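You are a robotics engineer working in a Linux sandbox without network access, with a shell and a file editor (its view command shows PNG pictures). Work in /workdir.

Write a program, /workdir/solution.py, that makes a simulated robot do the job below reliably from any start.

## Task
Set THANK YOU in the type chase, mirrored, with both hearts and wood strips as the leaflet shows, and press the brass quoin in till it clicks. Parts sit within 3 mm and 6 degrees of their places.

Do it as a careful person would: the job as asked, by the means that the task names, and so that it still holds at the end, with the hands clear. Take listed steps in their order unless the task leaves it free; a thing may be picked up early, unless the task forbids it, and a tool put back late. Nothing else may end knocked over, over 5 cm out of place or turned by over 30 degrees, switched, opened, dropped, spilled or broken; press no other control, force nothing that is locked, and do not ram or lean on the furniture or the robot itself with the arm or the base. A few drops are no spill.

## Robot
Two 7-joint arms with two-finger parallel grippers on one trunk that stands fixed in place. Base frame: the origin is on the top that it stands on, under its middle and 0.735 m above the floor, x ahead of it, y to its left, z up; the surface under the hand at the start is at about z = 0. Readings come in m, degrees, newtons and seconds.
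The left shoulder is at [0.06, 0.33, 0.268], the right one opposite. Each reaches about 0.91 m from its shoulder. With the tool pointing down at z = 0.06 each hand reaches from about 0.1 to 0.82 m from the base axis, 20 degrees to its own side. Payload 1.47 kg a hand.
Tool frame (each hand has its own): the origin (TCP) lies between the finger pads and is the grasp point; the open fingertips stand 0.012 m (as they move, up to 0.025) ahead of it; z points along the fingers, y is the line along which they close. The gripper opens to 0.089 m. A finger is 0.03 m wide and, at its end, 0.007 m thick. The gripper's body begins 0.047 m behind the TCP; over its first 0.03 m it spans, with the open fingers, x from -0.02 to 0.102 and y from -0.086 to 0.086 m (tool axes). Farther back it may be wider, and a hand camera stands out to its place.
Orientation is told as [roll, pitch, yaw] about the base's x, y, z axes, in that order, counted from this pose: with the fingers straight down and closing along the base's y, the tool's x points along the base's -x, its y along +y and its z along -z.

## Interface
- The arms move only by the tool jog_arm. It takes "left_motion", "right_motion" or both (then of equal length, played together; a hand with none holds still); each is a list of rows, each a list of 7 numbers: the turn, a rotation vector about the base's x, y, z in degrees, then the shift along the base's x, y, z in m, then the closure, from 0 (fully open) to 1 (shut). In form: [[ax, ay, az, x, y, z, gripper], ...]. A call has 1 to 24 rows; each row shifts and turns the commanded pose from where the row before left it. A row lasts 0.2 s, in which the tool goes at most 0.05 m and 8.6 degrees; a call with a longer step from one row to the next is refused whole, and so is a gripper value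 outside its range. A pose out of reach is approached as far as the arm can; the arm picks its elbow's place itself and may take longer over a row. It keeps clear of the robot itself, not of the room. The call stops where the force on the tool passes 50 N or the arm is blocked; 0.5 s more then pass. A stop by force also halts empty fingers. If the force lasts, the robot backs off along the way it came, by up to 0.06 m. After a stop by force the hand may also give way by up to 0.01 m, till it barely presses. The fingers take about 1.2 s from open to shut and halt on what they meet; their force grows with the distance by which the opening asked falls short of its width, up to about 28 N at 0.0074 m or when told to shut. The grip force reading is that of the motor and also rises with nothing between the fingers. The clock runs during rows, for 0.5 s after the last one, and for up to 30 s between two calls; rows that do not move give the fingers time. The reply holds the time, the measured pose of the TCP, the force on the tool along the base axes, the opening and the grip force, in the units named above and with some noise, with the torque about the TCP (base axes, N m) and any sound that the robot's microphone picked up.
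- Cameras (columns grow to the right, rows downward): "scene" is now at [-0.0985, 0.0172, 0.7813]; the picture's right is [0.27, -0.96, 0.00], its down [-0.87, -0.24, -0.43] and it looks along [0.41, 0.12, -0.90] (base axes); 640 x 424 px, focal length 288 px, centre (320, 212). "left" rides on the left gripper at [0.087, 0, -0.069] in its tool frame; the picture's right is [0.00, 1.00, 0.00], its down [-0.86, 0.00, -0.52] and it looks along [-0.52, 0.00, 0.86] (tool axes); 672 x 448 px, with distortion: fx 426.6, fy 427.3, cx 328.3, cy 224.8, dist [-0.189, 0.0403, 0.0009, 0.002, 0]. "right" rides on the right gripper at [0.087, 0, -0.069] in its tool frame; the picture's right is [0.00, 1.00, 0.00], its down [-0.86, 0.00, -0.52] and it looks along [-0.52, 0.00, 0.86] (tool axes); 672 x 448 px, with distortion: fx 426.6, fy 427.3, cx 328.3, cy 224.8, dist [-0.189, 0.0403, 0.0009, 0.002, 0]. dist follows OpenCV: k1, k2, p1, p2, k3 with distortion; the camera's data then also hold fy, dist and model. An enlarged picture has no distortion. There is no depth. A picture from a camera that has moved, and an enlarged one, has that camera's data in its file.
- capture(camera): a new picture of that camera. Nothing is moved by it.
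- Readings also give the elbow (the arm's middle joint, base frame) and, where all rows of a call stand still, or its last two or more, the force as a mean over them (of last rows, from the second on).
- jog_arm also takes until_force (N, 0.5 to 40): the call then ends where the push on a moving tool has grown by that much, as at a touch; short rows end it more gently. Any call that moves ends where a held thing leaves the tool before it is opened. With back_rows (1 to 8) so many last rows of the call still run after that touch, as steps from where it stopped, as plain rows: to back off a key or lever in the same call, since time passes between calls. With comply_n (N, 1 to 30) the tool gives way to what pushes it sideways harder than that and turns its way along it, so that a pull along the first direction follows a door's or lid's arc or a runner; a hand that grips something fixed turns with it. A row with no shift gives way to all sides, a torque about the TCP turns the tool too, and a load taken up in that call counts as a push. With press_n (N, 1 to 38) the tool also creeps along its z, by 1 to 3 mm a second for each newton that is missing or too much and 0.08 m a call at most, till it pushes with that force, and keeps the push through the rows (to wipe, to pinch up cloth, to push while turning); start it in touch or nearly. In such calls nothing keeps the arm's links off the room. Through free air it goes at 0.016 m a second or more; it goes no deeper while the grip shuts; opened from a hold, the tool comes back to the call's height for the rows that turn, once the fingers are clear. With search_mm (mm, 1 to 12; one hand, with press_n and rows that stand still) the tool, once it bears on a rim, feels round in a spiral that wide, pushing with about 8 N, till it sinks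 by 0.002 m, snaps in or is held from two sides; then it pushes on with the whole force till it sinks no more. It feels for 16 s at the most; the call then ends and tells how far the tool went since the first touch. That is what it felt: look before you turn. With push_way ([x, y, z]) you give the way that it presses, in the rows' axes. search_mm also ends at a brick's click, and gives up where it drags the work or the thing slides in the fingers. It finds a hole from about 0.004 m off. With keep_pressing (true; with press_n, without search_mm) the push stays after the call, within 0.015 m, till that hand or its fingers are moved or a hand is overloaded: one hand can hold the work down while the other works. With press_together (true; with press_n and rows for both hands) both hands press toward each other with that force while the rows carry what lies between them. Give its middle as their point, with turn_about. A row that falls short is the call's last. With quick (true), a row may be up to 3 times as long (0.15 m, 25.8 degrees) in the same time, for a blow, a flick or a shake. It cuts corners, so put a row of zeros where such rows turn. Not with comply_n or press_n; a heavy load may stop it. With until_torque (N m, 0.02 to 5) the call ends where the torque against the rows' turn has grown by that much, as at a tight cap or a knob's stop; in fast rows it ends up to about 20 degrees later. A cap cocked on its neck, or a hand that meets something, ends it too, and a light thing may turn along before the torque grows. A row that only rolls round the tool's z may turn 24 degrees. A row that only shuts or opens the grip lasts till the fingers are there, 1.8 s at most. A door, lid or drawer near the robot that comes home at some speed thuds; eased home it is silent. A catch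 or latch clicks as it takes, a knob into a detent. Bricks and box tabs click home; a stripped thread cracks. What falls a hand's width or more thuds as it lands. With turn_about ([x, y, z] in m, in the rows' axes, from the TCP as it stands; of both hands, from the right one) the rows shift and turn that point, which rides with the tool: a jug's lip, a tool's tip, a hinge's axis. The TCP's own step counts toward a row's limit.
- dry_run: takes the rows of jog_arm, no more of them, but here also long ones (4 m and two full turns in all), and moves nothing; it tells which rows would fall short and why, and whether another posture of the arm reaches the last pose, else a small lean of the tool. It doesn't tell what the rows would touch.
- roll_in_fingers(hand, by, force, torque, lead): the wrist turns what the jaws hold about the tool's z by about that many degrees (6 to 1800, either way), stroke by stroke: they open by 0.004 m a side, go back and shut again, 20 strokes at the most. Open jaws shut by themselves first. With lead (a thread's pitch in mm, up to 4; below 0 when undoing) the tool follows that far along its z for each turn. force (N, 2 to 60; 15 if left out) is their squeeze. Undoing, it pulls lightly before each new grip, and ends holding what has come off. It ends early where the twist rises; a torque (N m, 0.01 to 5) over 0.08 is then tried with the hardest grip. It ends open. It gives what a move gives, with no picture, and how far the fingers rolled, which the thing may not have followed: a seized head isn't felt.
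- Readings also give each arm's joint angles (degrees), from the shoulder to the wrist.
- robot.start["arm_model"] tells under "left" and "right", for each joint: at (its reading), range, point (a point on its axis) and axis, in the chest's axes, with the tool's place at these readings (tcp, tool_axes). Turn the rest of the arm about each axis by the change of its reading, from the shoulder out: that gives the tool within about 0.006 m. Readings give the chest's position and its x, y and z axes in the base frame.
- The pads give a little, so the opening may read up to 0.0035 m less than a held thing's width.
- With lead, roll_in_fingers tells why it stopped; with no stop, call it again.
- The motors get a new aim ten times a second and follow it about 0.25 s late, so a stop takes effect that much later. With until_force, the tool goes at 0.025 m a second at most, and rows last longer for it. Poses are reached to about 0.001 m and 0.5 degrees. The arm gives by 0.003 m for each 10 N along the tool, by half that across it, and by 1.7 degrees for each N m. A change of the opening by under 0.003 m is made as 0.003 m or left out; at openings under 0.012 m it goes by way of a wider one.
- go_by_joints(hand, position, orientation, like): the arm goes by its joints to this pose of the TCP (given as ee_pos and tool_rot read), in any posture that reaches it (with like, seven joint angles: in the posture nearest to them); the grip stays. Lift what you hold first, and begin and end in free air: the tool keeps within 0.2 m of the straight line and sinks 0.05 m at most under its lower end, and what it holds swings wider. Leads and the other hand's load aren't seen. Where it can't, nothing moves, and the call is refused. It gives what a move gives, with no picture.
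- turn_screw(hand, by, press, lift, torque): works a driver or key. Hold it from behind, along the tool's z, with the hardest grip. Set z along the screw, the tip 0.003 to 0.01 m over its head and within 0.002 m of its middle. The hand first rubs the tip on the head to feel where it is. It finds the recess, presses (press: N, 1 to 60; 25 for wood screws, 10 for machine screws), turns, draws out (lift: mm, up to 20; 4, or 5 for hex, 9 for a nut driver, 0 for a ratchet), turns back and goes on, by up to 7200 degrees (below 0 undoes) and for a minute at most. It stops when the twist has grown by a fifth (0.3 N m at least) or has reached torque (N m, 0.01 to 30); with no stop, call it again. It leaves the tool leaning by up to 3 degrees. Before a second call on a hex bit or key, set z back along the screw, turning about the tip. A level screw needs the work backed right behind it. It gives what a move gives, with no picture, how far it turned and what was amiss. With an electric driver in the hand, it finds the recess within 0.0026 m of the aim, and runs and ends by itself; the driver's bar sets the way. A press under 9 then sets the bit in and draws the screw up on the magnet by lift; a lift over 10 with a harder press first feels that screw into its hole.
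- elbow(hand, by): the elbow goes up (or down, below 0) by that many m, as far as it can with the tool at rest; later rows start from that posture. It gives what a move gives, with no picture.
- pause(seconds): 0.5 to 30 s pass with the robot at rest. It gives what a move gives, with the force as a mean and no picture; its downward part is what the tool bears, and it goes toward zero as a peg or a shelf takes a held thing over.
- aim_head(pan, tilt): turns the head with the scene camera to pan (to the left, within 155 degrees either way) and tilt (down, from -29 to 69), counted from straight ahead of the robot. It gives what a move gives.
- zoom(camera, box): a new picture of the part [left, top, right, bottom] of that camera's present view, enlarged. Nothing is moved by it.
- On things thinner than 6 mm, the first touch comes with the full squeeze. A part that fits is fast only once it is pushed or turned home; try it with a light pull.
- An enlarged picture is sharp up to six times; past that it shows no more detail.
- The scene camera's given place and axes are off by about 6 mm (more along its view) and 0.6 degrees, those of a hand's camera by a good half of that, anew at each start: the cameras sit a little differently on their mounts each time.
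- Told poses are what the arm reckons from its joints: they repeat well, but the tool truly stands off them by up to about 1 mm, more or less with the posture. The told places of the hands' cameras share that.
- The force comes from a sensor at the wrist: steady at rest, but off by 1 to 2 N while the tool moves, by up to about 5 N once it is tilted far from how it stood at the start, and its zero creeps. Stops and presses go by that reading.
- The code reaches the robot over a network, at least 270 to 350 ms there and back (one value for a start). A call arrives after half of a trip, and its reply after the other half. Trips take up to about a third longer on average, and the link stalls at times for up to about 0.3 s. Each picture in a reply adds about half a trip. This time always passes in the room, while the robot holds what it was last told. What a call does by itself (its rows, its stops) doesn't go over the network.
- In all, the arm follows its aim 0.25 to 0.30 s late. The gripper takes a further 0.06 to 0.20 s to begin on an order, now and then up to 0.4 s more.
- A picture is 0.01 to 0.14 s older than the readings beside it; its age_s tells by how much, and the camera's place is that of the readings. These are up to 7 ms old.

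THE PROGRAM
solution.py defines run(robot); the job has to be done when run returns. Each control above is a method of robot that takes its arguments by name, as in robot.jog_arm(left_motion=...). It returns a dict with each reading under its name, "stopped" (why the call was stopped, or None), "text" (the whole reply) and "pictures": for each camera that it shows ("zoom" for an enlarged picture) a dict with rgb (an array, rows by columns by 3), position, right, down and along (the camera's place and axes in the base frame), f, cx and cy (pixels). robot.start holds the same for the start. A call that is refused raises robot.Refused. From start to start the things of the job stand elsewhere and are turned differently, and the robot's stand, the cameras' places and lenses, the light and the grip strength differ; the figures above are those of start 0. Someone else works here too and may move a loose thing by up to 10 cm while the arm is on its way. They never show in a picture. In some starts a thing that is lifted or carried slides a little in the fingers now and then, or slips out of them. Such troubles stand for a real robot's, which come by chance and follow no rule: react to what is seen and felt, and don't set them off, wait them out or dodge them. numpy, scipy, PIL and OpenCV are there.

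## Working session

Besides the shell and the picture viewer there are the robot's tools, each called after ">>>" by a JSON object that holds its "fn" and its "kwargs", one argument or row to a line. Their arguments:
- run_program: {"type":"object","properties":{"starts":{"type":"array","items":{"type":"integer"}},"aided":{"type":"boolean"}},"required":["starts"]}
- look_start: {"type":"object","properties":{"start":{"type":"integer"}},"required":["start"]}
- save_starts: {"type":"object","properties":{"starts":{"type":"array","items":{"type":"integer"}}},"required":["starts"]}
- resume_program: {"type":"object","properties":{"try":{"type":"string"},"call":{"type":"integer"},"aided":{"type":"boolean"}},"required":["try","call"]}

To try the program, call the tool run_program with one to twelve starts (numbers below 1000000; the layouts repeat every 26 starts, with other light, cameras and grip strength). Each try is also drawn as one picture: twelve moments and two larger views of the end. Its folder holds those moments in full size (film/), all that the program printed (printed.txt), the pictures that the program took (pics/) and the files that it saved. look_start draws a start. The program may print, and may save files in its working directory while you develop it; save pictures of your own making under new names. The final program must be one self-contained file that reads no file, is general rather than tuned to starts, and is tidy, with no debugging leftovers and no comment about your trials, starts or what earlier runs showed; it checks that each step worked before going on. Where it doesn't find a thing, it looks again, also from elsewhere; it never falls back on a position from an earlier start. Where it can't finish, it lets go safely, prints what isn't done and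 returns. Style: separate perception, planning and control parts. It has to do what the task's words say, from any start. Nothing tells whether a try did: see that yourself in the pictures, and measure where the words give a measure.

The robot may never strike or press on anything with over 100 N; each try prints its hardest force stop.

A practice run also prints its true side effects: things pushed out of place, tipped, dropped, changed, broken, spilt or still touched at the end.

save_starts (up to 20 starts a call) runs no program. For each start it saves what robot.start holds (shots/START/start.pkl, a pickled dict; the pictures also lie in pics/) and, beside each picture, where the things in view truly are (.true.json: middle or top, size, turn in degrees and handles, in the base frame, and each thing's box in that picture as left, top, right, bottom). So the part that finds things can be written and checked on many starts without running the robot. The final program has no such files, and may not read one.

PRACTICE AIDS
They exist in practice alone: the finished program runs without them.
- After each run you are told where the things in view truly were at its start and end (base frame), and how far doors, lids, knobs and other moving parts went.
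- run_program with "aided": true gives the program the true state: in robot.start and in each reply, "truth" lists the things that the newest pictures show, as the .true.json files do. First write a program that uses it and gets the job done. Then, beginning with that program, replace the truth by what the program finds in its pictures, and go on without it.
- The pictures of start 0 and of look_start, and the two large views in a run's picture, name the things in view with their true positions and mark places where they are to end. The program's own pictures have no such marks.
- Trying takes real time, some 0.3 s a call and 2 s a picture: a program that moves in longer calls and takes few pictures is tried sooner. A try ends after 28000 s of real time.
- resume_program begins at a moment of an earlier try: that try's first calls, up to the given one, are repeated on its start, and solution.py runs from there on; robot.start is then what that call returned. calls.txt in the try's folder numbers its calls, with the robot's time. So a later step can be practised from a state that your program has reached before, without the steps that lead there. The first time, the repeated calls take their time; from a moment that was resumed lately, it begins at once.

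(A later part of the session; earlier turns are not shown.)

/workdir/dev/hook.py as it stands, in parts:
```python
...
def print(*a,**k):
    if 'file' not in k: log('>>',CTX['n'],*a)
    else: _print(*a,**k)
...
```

>>> {"fn": "run_program", "kwargs": {
  "starts": [126,143,151,206,260,313,366,419,475,530]
}}

```text
start 126: the program ran to its end; ended at 1257 s after 614 calls; force stops 0; side effects: none; picture: runs/031_start126/film.png
truly, at the start (base frame, m): type chase middle [0.25, -0.197, 0.009], turned 178.0 degrees; letter t type block middle [0.11, -0.032, 0.012], turned 97.0 degrees; letter h type block middle [0.387, -0.362, 0.012], turned 3.0 degrees; letter a type block middle [0.411, 0.1, 0.012], turned -110.0 degrees; letter n type block middle [0.323, -0.355, 0.012], turned 140.0 degrees; letter k type block middle [0.279, 0.141, 0.012], turned 138.0 degrees; wood furniture strip middle [0.258, 0.08, 0.006], turned 5.0 degrees; heart type block middle [0.283, -0.013, 0.012], turned -30.0 degrees; letter y type block middle [0.416, -0.064, 0.012], turned 177.0 degrees; letter o type block middle [0.337, -0.463, 0.012], turned 27.0 degrees; letter u type block middle [0.056, -0.145, 0.012], turned -42.0 degrees; heart type block middle [0.07, -0.23, 0.012], turned -126.0 degrees; brass spring quoin middle [0.357, -0.028, 0.009], turned -13.0 degrees; type leaflet middle [0.534, -0.32, 0.133], turned -90.0 degrees; album leaflet middle [0.7, 0.006, 0.133], turned -180.0 degrees; chipboard spacer middle [0.395, 0.175, 0.011], turned -90.0 degrees
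truly, at the end (base frame, m): type chase middle [0.25, -0.197, 0.009], turned 178.0 degrees; letter t type block middle [0.188, -0.244, 0.02], turned 178.0 degrees; letter h type block middle [0.216, -0.245, 0.02], turned 178.0 degrees; letter a type block middle [0.246, -0.246, 0.02], turned 178.0 degrees; letter n type block middle [0.277, -0.247, 0.02], turned -2.0 degrees; letter k type block middle [0.307, -0.248, 0.02], turned 178.0 degrees; wood furniture strip middle [0.25, -0.218, 0.014], turned 178.0 degrees; heart type block middle [0.19, -0.188, 0.02], turned 178.0 degrees; letter y type block middle [0.219, -0.189, 0.02], turned 178.0 degrees; letter o type block middle [0.251, -0.19, 0.02], turned 178.0 degrees; letter u type block middle [0.283, -0.191, 0.02], turned 178.0 degrees; heart type block middle [0.311, -0.192, 0.02], turned 178.0 degrees; wood furniture strip middle [0.252, -0.162, 0.014], turned -2.0 degrees; brass spring quoin middle [0.252, -0.141, 0.017], turned 178.0 degrees
Setback: a part has left the right hand.
Setback: a part has left the left hand.
Setback: a part has left the left hand.
The type is set and the quoin has clicked.

start 143: the program ran to its end; ended at 982 s after 452 calls; force stops 0; side effects: none; picture: runs/031_start143/film.png
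truly, at the start (base frame, m): type chase middle [0.319, 0.138, 0.009], turned -92.0 degrees; letter t type block middle [0.118, 0.24, 0.012], turned 14.0 degrees; letter h type block middle [0.341, -0.109, 0.012], turned -99.0 degrees; letter a type block middle [0.103, -0.052, 0.012], turned 11.0 degrees; letter n type block middle [0.243, -0.081, 0.012], turned 34.0 degrees; wood furniture strip middle [0.384, 0.357, 0.006], turned 102.0 degrees; heart type block middle [0.217, 0.004, 0.012], turned 31.0 degrees; letter y type block middle [0.173, 0.337, 0.012], turned -106.0 degrees; letter o type block middle [0.171, 0.175, 0.012], turned -62.0 degrees; letter u type block middle [0.321, -0.031, 0.012], turned 131.0 degrees; heart type block middle [0.445, 0.266, 0.012], turned -82.0 degrees; wood furniture strip middle [0.209, -0.264, 0.006], turned -160.0 degrees; brass spring quoin middle [0.317, 0.289, 0.009], turned -40.0 degrees; type leaflet middle [0.534, -0.02, 0.133], turned -90.0 degrees; chipboard spacer middle [0.395, 0.475, 0.011], turned -90.0 degrees; brass thumb nut middle [0.51, 0.485, 0.006], turned 180.0 degrees
truly, at the end (base frame, m): type chase middle [0.319, 0.138, 0.009], turned -92.0 degrees; letter t type block middle [0.366, 0.076, 0.02], turned -92.0 degrees; letter h type block middle [0.367, 0.103, 0.02], turned -92.0 degrees; letter a type block middle [0.368, 0.134, 0.02], turned -92.0 degrees; letter n type block middle [0.369, 0.165, 0.02], turned 88.0 degrees; letter k type block middle [0.37, 0.194, 0.02], turned -92.0 degrees; wood furniture strip middle [0.34, 0.137, 0.014], turned 88.0 degrees; heart type block middle [0.31, 0.078, 0.02], turned -92.0 degrees; letter y type block middle [0.311, 0.106, 0.02], turned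 -92.0 degrees; letter o type block middle [0.312, 0.138, 0.02], turned 88.0 degrees; letter u type block middle [0.313, 0.169, 0.02], turned -92.0 degrees; heart type block middle [0.314, 0.197, 0.02], turned -92.0 degrees; wood furniture strip middle [0.284, 0.139, 0.014], turned 88.0 degrees; brass spring quoin middle [0.263, 0.14, 0.017], turned 88.0 degrees
The type is set and the quoin has clicked.

start 151: the program ran to its end; ended at 921 s after 438 calls; force stops 0; side effects: none; picture: runs/031_start151/film.png
truly, at the start (base frame, m): type chase middle [0.304, 0.208, 0.009], turned 90.0 degrees; letter t type block middle [0.441, 0.411, 0.012], turned 40.0 degrees; letter h type block middle [0.102, 0.082, 0.012], turned 129.0 degrees; letter a type block middle [0.364, 0.509, 0.012], turned 80.0 degrees; letter n type block middle [0.254, 0.04, 0.012], turned -74.0 degrees; wood furniture strip middle [0.253, 0.492, 0.006], turned 37.0 degrees; letter y type block middle [0.154, 0.213, 0.012], turned 98.0 degrees; letter o type block middle [0.351, 0.064, 0.012], turned -134.0 degrees; letter u type block middle [0.347, 0.38, 0.012], turned 132.0 degrees; heart type block middle [0.174, 0.01, 0.012], turned 16.0 degrees; wood furniture strip middle [0.264, -0.104, 0.006], turned -4.0 degrees; brass spring quoin middle [0.168, 0.078, 0.009], turned -5.0 degrees; type leaflet middle [0.516, 0.057, 0.133], turned -89.0 degrees; chipboard spacer middle [0.395, 0.575, 0.011], turned -90.0 degrees; spacer rest middle [0.395, 0.598, 0.005], turned -90.0 degrees; chipboard spacer middle [0.395, 0.621, 0.011], turned -90.0 degrees
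truly, at the end (base frame, m): type chase middle [0.304, 0.208, 0.009], turned 90.0 degrees; letter t type block middle [0.256, 0.268, 0.02], turned 90.0 degrees; letter h type block middle [0.255, 0.241, 0.02], turned -90.0 degrees; letter a type block middle [0.255, 0.21, 0.02], turned 90.0 degrees; letter n type block middle [0.255, 0.18, 0.02], turned 90.0 degrees; letter k type block middle [0.255, 0.15, 0.02], turned 90.0 degrees; wood furniture strip middle [0.283, 0.208, 0.014], turned 90.0 degrees; heart type block middle [0.312, 0.268, 0.02], turned 90.0 degrees; letter y type block middle [0.311, 0.239, 0.02], turned 90.0 degrees; letter o type block middle [0.312, 0.207, 0.02], turned -90.0 degrees; letter u type block middle [0.311, 0.176, 0.02], turned 90.0 degrees; heart type block middle [0.311, 0.149, 0.02], turned 90.0 degrees; wood furniture strip middle [0.34, 0.207, 0.014], turned 90.0 degrees; brass spring quoin middle [0.36, 0.208, 0.017], turned -90.0 degrees
The type is set and the quoin has clicked.

start 206: the program ran to its end; ended at 1192 s after 570 calls; force stops 0; side effects: none; picture: runs/031_start206/film.png
truly, at the start (base frame, m): type chase middle [0.251, -0.278, 0.009], turned -65.0 degrees; letter t type block middle [0.359, -0.087, 0.012], turned -179.0 degrees; letter a type block middle [0.419, -0.017, 0.012], turned -59.0 degrees; letter n type block middle [0.226, -0.436, 0.012], turned 178.0 degrees; letter k type block middle [0.217, -0.105, 0.012], turned 91.0 degrees; wood furniture strip middle [0.223, 0.006, 0.006], turned 26.0 degrees; heart type block middle [0.298, -0.481, 0.012], turned 125.0 degrees; letter y type block middle [0.035, -0.15, 0.012], turned -102.0 degrees; letter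 o type block middle [0.268, -0.671, 0.012], turned -32.0 degrees; letter u type block middle [0.28, -0.098, 0.012], turned 162.0 degrees; heart type block middle [0.241, -0.566, 0.012], turned 85.0 degrees; wood furniture strip middle [0.367, -0.595, 0.006], turned 106.0 degrees; brass spring quoin middle [0.421, -0.16, 0.009], turned -75.0 degrees; album leaflet middle [0.7, -0.094, 0.133], turned 180.0 degrees; chipboard spacer middle [0.395, 0.075, 0.011], turned -90.0 degrees; brass thumb nut middle [0.51, 0.085, 0.006], turned 180.0 degrees
truly, at the end (base frame, m): type chase middle [0.251, -0.278, 0.009], turned -65.0 degrees; letter t type block middle [0.321, -0.311, 0.02], turned -65.0 degrees; letter h type block middle [0.309, -0.287, 0.02], turned 115.0 degrees; letter a type block middle [0.296, -0.259, 0.02], turned -65.0 degrees; letter n type block middle [0.283, -0.231, 0.02], turned -65.0 degrees; letter k type block middle [0.27, -0.205, 0.02], turned -65.0 degrees; wood furniture strip middle [0.27, -0.27, 0.014], turned -65.0 degrees; heart type block middle [0.219, -0.228, 0.02], turned -65.0 degrees; letter y type block middle [0.258, -0.31, 0.02], turned -65.0 degrees; letter o type block middle [0.244, -0.281, 0.02], turned -65.0 degrees; letter u type block middle [0.231, -0.253, 0.02], turned -65.0 degrees; heart type block middle [0.27, -0.336, 0.02], turned -65.0 degrees; wood furniture strip middle [0.22, -0.294, 0.014], turned -65.0 degrees; brass spring quoin middle [0.2, -0.302, 0.017], turned 115.0 degrees
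Setback: go_by_joints was refused: it found no way there; nothing moved.
Setback: go_by_joints was refused: it found no way there; nothing moved.
Setback: go_by_joints was refused: it found no way there; nothing moved.
The type is set and the quoin has clicked.

start 260: the program ran to its end; ended at 885 s after 448 calls; force stops 0; side effects: none; picture: runs/031_start260/film.png
truly, at the start (base frame, m): type chase middle [0.29, 0.2, 0.009], turned -90.0 degrees; letter t type block middle [0.115, 0.207, 0.012], turned 20.0 degrees; letter h type block middle [0.308, -0.048, 0.012], turned -28.0 degrees; letter n type block middle [0.117, 0.099, 0.012], turned 93.0 degrees; letter k type block middle [0.27, 0.526, 0.012], turned 140.0 degrees; wood furniture strip middle [0.34, 0.379, 0.006], turned 97.0 degrees; heart type block middle [0.369, -0.064, 0.012], turned -31.0 degrees; letter y type block middle [0.408, 0.512, 0.012], turned -61.0 degrees; letter o type block middle [0.33, 0.039, 0.012], turned 114.0 degrees; heart type block middle [0.185, 0.054, 0.012], turned -67.0 degrees; wood furniture strip middle [0.159, -0.063, 0.006], turned -46.0 degrees; brass spring quoin middle [0.423, 0.405, 0.009], turned 0.0 degrees; type leaflet middle [0.534, 0.08, 0.133], turned -90.0 degrees; chipboard spacer middle [0.395, 0.575, 0.011], turned -90.0 degrees; spacer rest middle [0.395, 0.598, 0.005], turned -90.0 degrees; chipboard spacer middle [0.395, 0.621, 0.011], turned -90.0 degrees
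truly, at the end (base frame, m): type chase middle [0.29, 0.2, 0.009], turned -90.0 degrees; letter t type block middle [0.339, 0.14, 0.02], turned -90.0 degrees; letter h type block middle [0.339, 0.167, 0.02], turned -90.0 degrees; letter a type block middle [0.339, 0.198, 0.02], turned -90.0 degrees; letter n type block middle [0.339, 0.229, 0.02], turned -90.0 degrees; letter k type block middle [0.339, 0.258, 0.02], turned -90.0 degrees; wood furniture strip middle [0.311, 0.2, 0.014], turned 90.0 degrees; heart type block middle [0.283, 0.258, 0.02], turned -90.0 degrees; letter y type block middle [0.283, 0.168, 0.02], turned -90.0 degrees; letter o type block middle [0.283, 0.2, 0.02], turned 90.0 degrees; letter u type block middle [0.283, 0.231, 0.02], turned -90.0 degrees; heart type block middle [0.283, 0.14, 0.02], turned -90.0 degrees; wood furniture strip middle [0.255, 0.2, 0.014], turned -90.0 degrees; brass spring quoin middle [0.234, 0.2, 0.017], turned -90.0 degrees
The type is set and the quoin has clicked.

start 313: the program ran to its end; ended at 1077 s after 503 calls; force stops 0; side effects: none; picture: runs/031_start313/film.png
truly, at the start (base frame, m): type chase middle [0.308, -0.231, 0.009], turned -161.0 degrees; letter t type block middle [0.095, 0.07, 0.012], turned -104.0 degrees; letter h type block middle [0.391, -0.526, 0.012], turned -37.0 degrees; letter a type block middle [0.334, 0.017, 0.012], turned -80.0 degrees; letter k type block middle [0.087, -0.027, 0.012], turned 85.0 degrees; wood furniture strip middle [0.206, 0.01, 0.006], turned 8.0 degrees; letter y type block middle [0.159, -0.143, 0.012], turned -78.0 degrees; letter o type block middle [0.346, -0.434, 0.012], turned 66.0 degrees; letter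 u type block middle [0.152, 0.139, 0.012], turned 145.0 degrees; heart type block middle [0.119, -0.255, 0.012], turned -64.0 degrees; brass spring quoin middle [0.437, 0.111, 0.009], turned -89.0 degrees; type leaflet middle [0.534, -0.32, 0.133], turned -90.0 degrees; chipboard spacer middle [0.395, 0.175, 0.011], turned -90.0 degrees; album leaflet middle [0.7, 0.006, 0.133], turned 180.0 degrees; spacer rest middle [0.395, 0.198, 0.005], turned -90.0 degrees; brass thumb nut middle [0.51, 0.185, 0.006], turned 180.0 degrees
truly, at the end (base frame, m): type chase middle [0.308, -0.231, 0.009], turned -161.0 degrees; letter t type block middle [0.267, -0.297, 0.02], turned -161.0 degrees; letter h type block middle [0.293, -0.288, 0.02], turned 19.0 degrees; letter a type block middle [0.322, -0.278, 0.02], turned -161.0 degrees; letter n type block middle [0.351, -0.268, 0.02], turned -161.0 degrees; letter k type block middle [0.379, -0.258, 0.02], turned -161.0 degrees; wood furniture strip middle [0.316, -0.25, 0.014], turned 19.0 degrees; heart type block middle [0.249, -0.244, 0.02], turned -161.0 degrees; letter y type block middle [0.276, -0.235, 0.02], turned -161.0 degrees; letter o type block middle [0.306, -0.224, 0.02], turned -161.0 degrees; letter u type block middle [0.335, -0.214, 0.02], turned -161.0 degrees; heart type block middle [0.361, -0.205, 0.02], turned -161.0 degrees; wood furniture strip middle [0.296, -0.198, 0.014], turned -161.0 degrees; brass spring quoin middle [0.289, -0.178, 0.017], turned -161.0 degrees
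Setback: the heart is not where it was.
The type is set and the quoin has clicked.

start 366: the program ran to its end; ended at 877 s after 430 calls; force stops 0; side effects: none; picture: runs/031_start366/film.png
truly, at the start (base frame, m): type chase middle [0.28, 0.133, 0.009], turned -88.0 degrees; letter t type block middle [0.112, 0.2, 0.012], turned -178.0 degrees; letter h type block middle [0.354, -0.066, 0.012], turned -14.0 degrees; letter a type block middle [0.092, 0.117, 0.012], turned 136.0 degrees; letter n type block middle [0.252, -0.039, 0.012], turned -79.0 degrees; letter k type block middle [0.307, 0.35, 0.012], turned 154.0 degrees; wood furniture strip middle [0.197, 0.315, 0.006], turned -53.0 degrees; heart type block middle [0.37, -0.168, 0.012], turned -73.0 degrees; letter y type block middle [0.424, 0.269, 0.012], turned -111.0 degrees; letter o type block middle [0.17, -0.133, 0.012], turned 92.0 degrees; letter u type block middle [0.36, -0.004, 0.012], turned -2.0 degrees; heart type block middle [0.184, -0.05, 0.012], turned -38.0 degrees; wood furniture strip middle [0.262, -0.243, 0.006], turned -128.0 degrees; brass spring quoin middle [0.373, 0.336, 0.009], turned 102.0 degrees; type leaflet middle [0.534, -0.02, 0.133], turned -90.0 degrees; lantern leaflet middle [0.731, -0.1, 0.133], turned 90.0 degrees
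truly, at the end (base frame, m): type chase middle [0.28, 0.133, 0.009], turned -88.0 degrees; letter t type block middle [0.331, 0.074, 0.02], turned -88.0 degrees; letter h type block middle [0.33, 0.102, 0.02], turned -88.0 degrees; letter a type block middle [0.329, 0.132, 0.02], turned -88.0 degrees; letter n type block middle [0.328, 0.163, 0.02], turned -88.0 degrees; letter k type block middle [0.327, 0.192, 0.02], turned -88.0 degrees; wood furniture strip middle [0.244, 0.131, 0.014], turned 92.0 degrees; heart type block middle [0.271, 0.191, 0.02], turned -88.0 degrees; letter y type block middle [0.274, 0.101, 0.02], turned -88.0 degrees; letter o type block middle [0.272, 0.133, 0.02], turned 92.0 degrees; letter u type block middle [0.272, 0.164, 0.02], turned -88.0 degrees; heart type block middle [0.275, 0.072, 0.02], turned -88.0 degrees; wood furniture strip middle [0.301, 0.133, 0.014], turned 92.0 degrees; brass spring quoin middle [0.224, 0.131, 0.017], turned -88.0 degrees
Setback: go_by_joints was refused: it found no way there; nothing moved.
Setback: go_by_joints was refused: it found no way there; nothing moved.
Setback: a part has left the left hand.
The type is set and the quoin has clicked.

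start 419: the program ran to its end; ended at 837 s after 393 calls; force stops 0; side effects: none; picture: runs/031_start419/film.png
truly, at the start (base frame, m): type chase middle [0.303, -0.21, 0.009], turned -94.0 degrees; letter t type block middle [0.228, -0.014, 0.012], turned 174.0 degrees; letter h type block middle [0.163, -0.308, 0.012], turned -61.0 degrees; letter a type block middle [0.163, 0.054, 0.012], turned 152.0 degrees; letter n type block middle [0.353, -0.382, 0.012], turned 101.0 degrees; letter k type block middle [0.29, 0.201, 0.012], turned 145.0 degrees; wood furniture strip middle [0.332, 0.089, 0.006], turned -3.0 degrees; letter y type block middle [0.1, -0.122, 0.012], turned -72.0 degrees; letter o type block middle [0.263, -0.345, 0.012], turned -88.0 degrees; letter u type block middle [0.152, -0.206, 0.012], turned -80.0 degrees; wood furniture strip middle [0.311, -0.517, 0.006], turned -147.0 degrees; brass spring quoin middle [0.302, -0.022, 0.009], turned -170.0 degrees; type leaflet middle [0.515, -0.334, 0.133], turned -92.0 degrees; album leaflet middle [0.7, 0.006, 0.133], turned 180.0 degrees; chipboard spacer middle [0.395, 0.175, 0.011], turned -90.0 degrees; brass thumb nut middle [0.51, 0.185, 0.006], turned 180.0 degrees
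truly, at the end (base frame, m): type chase middle [0.303, -0.21, 0.009], turned -94.0 degrees; letter t type block middle [0.348, -0.273, 0.02], turned -94.0 degrees; letter h type block middle [0.349, -0.246, 0.02], turned 86.0 degrees; letter a type block middle [0.352, -0.215, 0.02], turned -94.0 degrees; letter n type block middle [0.354, -0.185, 0.02], turned 86.0 degrees; letter k type block middle [0.356, -0.156, 0.02], turned -94.0 degrees; wood furniture strip middle [0.268, -0.207, 0.014], turned -94.0 degrees; heart type block middle [0.3, -0.151, 0.02], turned -94.0 degrees; letter y type block middle [0.294, -0.241, 0.02], turned -94.0 degrees; letter o type block middle [0.296, -0.209, 0.02], turned -94.0 degrees; letter u type block middle [0.298, -0.178, 0.02], turned -94.0 degrees; heart type block middle [0.292, -0.27, 0.02], turned -94.0 degrees; wood furniture strip middle [0.324, -0.211, 0.014], turned -94.0 degrees; brass spring quoin middle [0.247, -0.206, 0.017], turned -93.0 degrees
The type is set and the quoin has clicked.

start 475: the program ran to its end; ended at 1182 s after 541 calls; force stops 0; side effects: none; picture: runs/031_start475/film.png
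truly, at the start (base frame, m): type chase middle [0.305, 0.211, 0.009], turned -87.0 degrees; letter h type block middle [0.362, -0.128, 0.012], turned -119.0 degrees; letter a type block middle [0.143, 0.239, 0.012], turned -125.0 degrees; letter n type block middle [0.169, 0.114, 0.012], turned -48.0 degrees; letter k type block middle [0.45, 0.431, 0.012], turned -70.0 degrees; wood furniture strip middle [0.304, 0.492, 0.006], turned -17.0 degrees; heart type block middle [0.358, -0.051, 0.012], turned -75.0 degrees; letter y type block middle [0.17, 0.325, 0.012], turned 127.0 degrees; letter o type block middle [0.276, 0.031, 0.012], turned -159.0 degrees; letter u type block middle [0.273, 0.356, 0.012], turned 28.0 degrees; heart type block middle [0.097, 0.064, 0.012], turned -174.0 degrees; wood furniture strip middle [0.23, -0.13, 0.006], turned -37.0 degrees; brass spring quoin middle [0.386, 0.354, 0.009], turned 5.0 degrees; type leaflet middle [0.515, 0.07, 0.133], turned -91.0 degrees; chipboard spacer middle [0.395, 0.575, 0.011], turned -90.0 degrees; spacer rest middle [0.395, 0.598, 0.005], turned -90.0 degrees
truly, at the end (base frame, m): type chase middle [0.305, 0.211, 0.009], turned -87.0 degrees; letter t type block middle [0.356, 0.153, 0.02], turned -87.0 degrees; letter h type block middle [0.355, 0.18, 0.02], turned 93.0 degrees; letter a type block middle [0.354, 0.21, 0.02], turned -87.0 degrees; letter n type block middle [0.352, 0.241, 0.02], turned 93.0 degrees; letter k type block middle [0.351, 0.27, 0.02], turned -87.0 degrees; wood furniture strip middle [0.325, 0.212, 0.014], turned 93.0 degrees; heart type block middle [0.295, 0.269, 0.02], turned -87.0 degrees; letter y type block middle [0.299, 0.178, 0.02], turned -87.0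 degrees; letter o type block middle [0.298, 0.21, 0.02], turned 93.0 degrees; letter u type block middle [0.296, 0.241, 0.02], turned -87.0 degrees; heart type block middle [0.3, 0.15, 0.02], turned -87.0 degrees; wood furniture strip middle [0.27, 0.209, 0.014], turned -87.0 degrees; brass spring quoin middle [0.249, 0.208, 0.017], turned 93.0 degrees
Setback: some of the job's things are not to be seen.
Setback: go_by_joints was refused: it found no way there; nothing moved.
Setback: the left arm finds no way.
Setback: the left arm finds no way.
Setback: the left arm finds no way.
The type is set and the quoin has clicked.

start 530: the program ran to its end; ended at 1203 s after 573 calls; force stops 0; side effects: none; picture: runs/031_start530/film.png
truly, at the start (base frame, m): type chase middle [0.24, -0.15, 0.009], turned -90.0 degrees; letter h type block middle [0.232, -0.014, 0.012], turned 58.0 degrees; letter a type block middle [0.278, 0.102, 0.012], turned 34.0 degrees; letter n type block middle [0.063, -0.073, 0.012], turned -97.0 degrees; letter k type block middle [0.392, 0.09, 0.012], turned 101.0 degrees; wood furniture strip middle [0.117, 0.09, 0.006], turned -163.0 degrees; heart type block middle [0.079, -0.163, 0.012], turned 62.0 degrees; letter y type block middle [0.334, 0.013, 0.012], turned -150.0 degrees; letter o type block middle [0.017, -0.24, 0.012], turned -4.0 degrees; letter u type block middle [0.309, -0.334, 0.012], turned 17.0 degrees; heart type block middle [0.191, -0.297, 0.012], turned 48.0 degrees; brass spring quoin middle [0.154, 0.235, 0.009], turned 144.0 degrees; album leaflet middle [0.65, 0.056, 0.133], turned 180.0 degrees; type leaflet middle [0.484, -0.27, 0.133], turned -90.0 degrees; lantern leaflet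 middle [0.681, -0.35, 0.133], turned 90.0 degrees; brass thumb nut middle [0.46, 0.235, 0.006], turned 180.0 degrees
truly, at the end (base frame, m): type chase middle [0.24, -0.15, 0.009], turned -90.0 degrees; letter t type block middle [0.289, -0.21, 0.02], turned -90.0 degrees; letter h type block middle [0.289, -0.183, 0.02], turned -90.0 degrees; letter a type block middle [0.289, -0.153, 0.02], turned -90.0 degrees; letter n type block middle [0.289, -0.122, 0.02], turned 90.0 degrees; letter k type block middle [0.289, -0.093, 0.02], turned -90.0 degrees; wood furniture strip middle [0.261, -0.149, 0.014], turned -90.0 degrees; heart type block middle [0.233, -0.21, 0.02], turned -90.0 degrees; letter y type block middle [0.233, -0.182, 0.02], turned -90.0 degrees; letter o type block middle [0.233, -0.15, 0.02], turned -90.0 degrees; letter u type block middle [0.233, -0.119, 0.02], turned -90.0 degrees; heart type block middle [0.233, -0.091, 0.02], turned -90.0 degrees; wood furniture strip middle [0.205, -0.151, 0.014], turned 90.0 degrees; brass spring quoin middle [0.184, -0.15, 0.017], turned -90.0 degrees
Setback: a part has left the right hand.
Setback: the K has shifted in the fingers.
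Setback: the O has shifted in the fingers.
Setback: go_by_joints was refused: it found no way there; nothing moved.
The type is set and the quoin has clicked.
```

```bash
cd /workdir/dev && cat > chk.py <<'EOF'
import numpy as np,sys
SL={'T':[(60,48.5,20)],'H':[(32.5,48.5,20)],'A':[(2,48.5,20)],'N':[(-29,48.5,20)],'K':[(-58,48.5,20)],'s':[(0,20.5,14),(0,-35.5,14)],'h':[(60,-7.5,20),(-59,-7.5,20)],'Y':[(31.5,-7.5,20)],'O':[(-.5,-7.5,20)],'U':[(-31.5,-7.5,20)],'q':[(0,-56,17)]}
ORDER='THANKshYOUhsq'
for line in sys.stdin:
    name,rest=line.split(':'); rows=[list(map(float,r.split())) for r in rest.split(';')]
    cx,cy,cyaw=rows[0]; c,s=np.cos(np.radians(cyaw)),np.sin(np.radians(cyaw)); worst=0,'';wt=0; used=set()
    for k,(x,y,z,yaw) in zip(ORDER,rows[1:]):
        p=np.array([c*(x-cx)+s*(y-cy),-s*(x-cx)+c*(y-cy),z]); d=[np.linalg.norm(p-q) for q in SL[k]]; i=int(np.argmin(d)); used.add((k,i))
        per=180 if k in 'HNOsq' else 360; t=abs((yaw-cyaw+per/2)%per-per/2); worst=max(worst,(round(d[i],1),k)); wt=max(wt,t)
    print(name,'slots',len(used),'worst mm',worst,'worst deg',wt)
EOF
python3 chk.py <<'EOF'
126:250 -197 178;188 -244 20 178;216 -245 20 178;246 -246 20 178;277 -247 20 -2;307 -248 20 178;250 -218 14 178;190 -188 20 178;219 -189 20 178;251 -190 20 178;283 -191 20 178;311 -192 20 178;252 -162 14 -2;252 -141 17 178
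143:319 138 -92;366 76 20 -92;367 103 20 -92;368 134 20 -92;369 165 20 88;370 194 20 -92;340 137 14 88;310 78 20 -92;311 106 20 -92;312 138 20 88;313 169 20 -92;314 197 20 -92;284 139 14 88;263 140 17 88
151:304 208 90;256 268 20 90;255 241 20 -90;255 210 20 90;255 180 20 90;255 150 20 90;283 208 14 90;312 268 20 90;311 239 20 90;312 207 20 -90;311 176 20 90;311 149 20 90;340 207 14 90;360 208 17 -90
206:251 -278 -65;321 -311 20 -65;309 -287 20 115;296 -259 20 -65;283 -231 20 -65;270 -205 20 -65;270 -270 14 -65;219 -228 20 -65;258 -310 20 -65;244 -281 20 -65;231 -253 20 -65;270 -336 20 -65;220 -294 14 -65;200 -302 17 115
260:290 200 -90;339 140 20 -90;339 167 20 -90;339 198 20 -90;339 229 20 -90;339 258 20 -90;311 200 14 90;283 258 20 -90;283 168 20 -90;283 200 20 90;283 231 20 -90;283 140 20 -90;255 200 14 -90;234 200 17 -90
313:308 -231 -161;267 -297 20 -161;293 -288 20 19;322 -278 20 -161;351 -268 20 -161;379 -258 20 -161;316 -250 14 19;249 -244 20 -161;276 -235 20 -161;306 -224 20 -161;335 -214 20 -161;361 -205 20 -161;296 -198 14 -161;289 -178 17 -161
366:280 133 -88;331 74 20 -88;330 102 20 -88;329 132 20 -88;328 163 20 -88;327 192 20 -88;244 131 14 92;271 191 20 -88;274 101 20 -88;272 133 20 92;272 164 20 -88;275 72 20 -88;301 133 14 92;224 131 17 -88
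419:303 -210 -94;348 -273 20 -94;349 -246 20 86;352 -215 20 -94;354 -185 20 86;356 -156 20 -94;268 -207 14 -94;300 -151 20 -94;294 -241 20 -94;296 -209 20 -94;298 -178 20 -94;292 -270 20 -94;324 -211 14 -94;247 -206 17 -93
475:305 211 -87;356 153 20 -87;355 180 20 93;354 210 20 -87;352 241 20 93;351 270 20 -87;325 212 14 93;295 269 20 -87;299 178 20 -87;298 210 20 93;296 241 20 -87;300 150 20 -87;270 209 14 -87;249 208 17 93
530:240 -150 -90;289 -210 20 -90;289 -183 20 -90;289 -153 20 -90;289 -122 20 90;289 -93 20 -90;261 -149 14 -90;233 -210 20 -90;233 -182 20 -90;233 -150 20 -90;233 -119 20 -90;233 -91 20 -90;205 -151 14 90;184 -150 17 -90
EOF
cd ..; cp solution.py dev/solution_run031.py; ls runs/031_start475 runs/031_start475/film; grep -c . runs/031_start475/calls.txt; head -20 runs/031_start475/calls.txt | cut -c1-200
```

```text
126 slots 13 worst mm (np.float64(1.8), 'h') worst deg 0
143 slots 13 worst mm (np.float64(1.1), 'H') worst deg 0
151 slots 13 worst mm (np.float64(1.1), 's') worst deg 0
206 slots 13 worst mm (np.float64(1.5), 's') worst deg 0
260 slots 13 worst mm (np.float64(1.1), 'h') worst deg 0
313 slots 13 worst mm (np.float64(1.4), 's') worst deg 0
366 slots 13 worst mm (np.float64(0.9), 's') worst deg 0
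419 slots 13 worst mm (np.float64(0.9), 'h') worst deg 1.0
475 slots 13 worst mm (np.float64(1.6), 'K') worst deg 0
530 slots 13 worst mm (np.float64(1.1), 's') worst deg 0
runs/031_start475:
calls.txt
film
film.png
pics
printed.txt
solution.py

runs/031_start475/film:
00_0s.png
01_36s.png
02_87s.png
03_133s.png
04_185s.png
05_272s.png
06_423s.png
07_586s.png
08_726s.png
09_851s.png
10_1052s.png
11_1182s.png
540
1 1.0 s jog_arm
2 2.9 s jog_arm
3 5.0 s go_by_joints
4 7.7 s go_by_joints
5 9.6 s go_by_joints
6 12.3 s go_by_joints
7 14.1 s go_by_joints
8 16.4 s go_by_joints
9 19.1 s go_by_joints
10 20.9 s go_by_joints
11 22.8 s go_by_joints
12 25.4 s go_by_joints
13 26.9 s aim_head
14 27.3 s capture
15 27.9 s zoom
16 28.6 s zoom
17 29.1 s zoom
18 29.7 s zoom
19 30.3 s zoom
20 35.9 s capture
```

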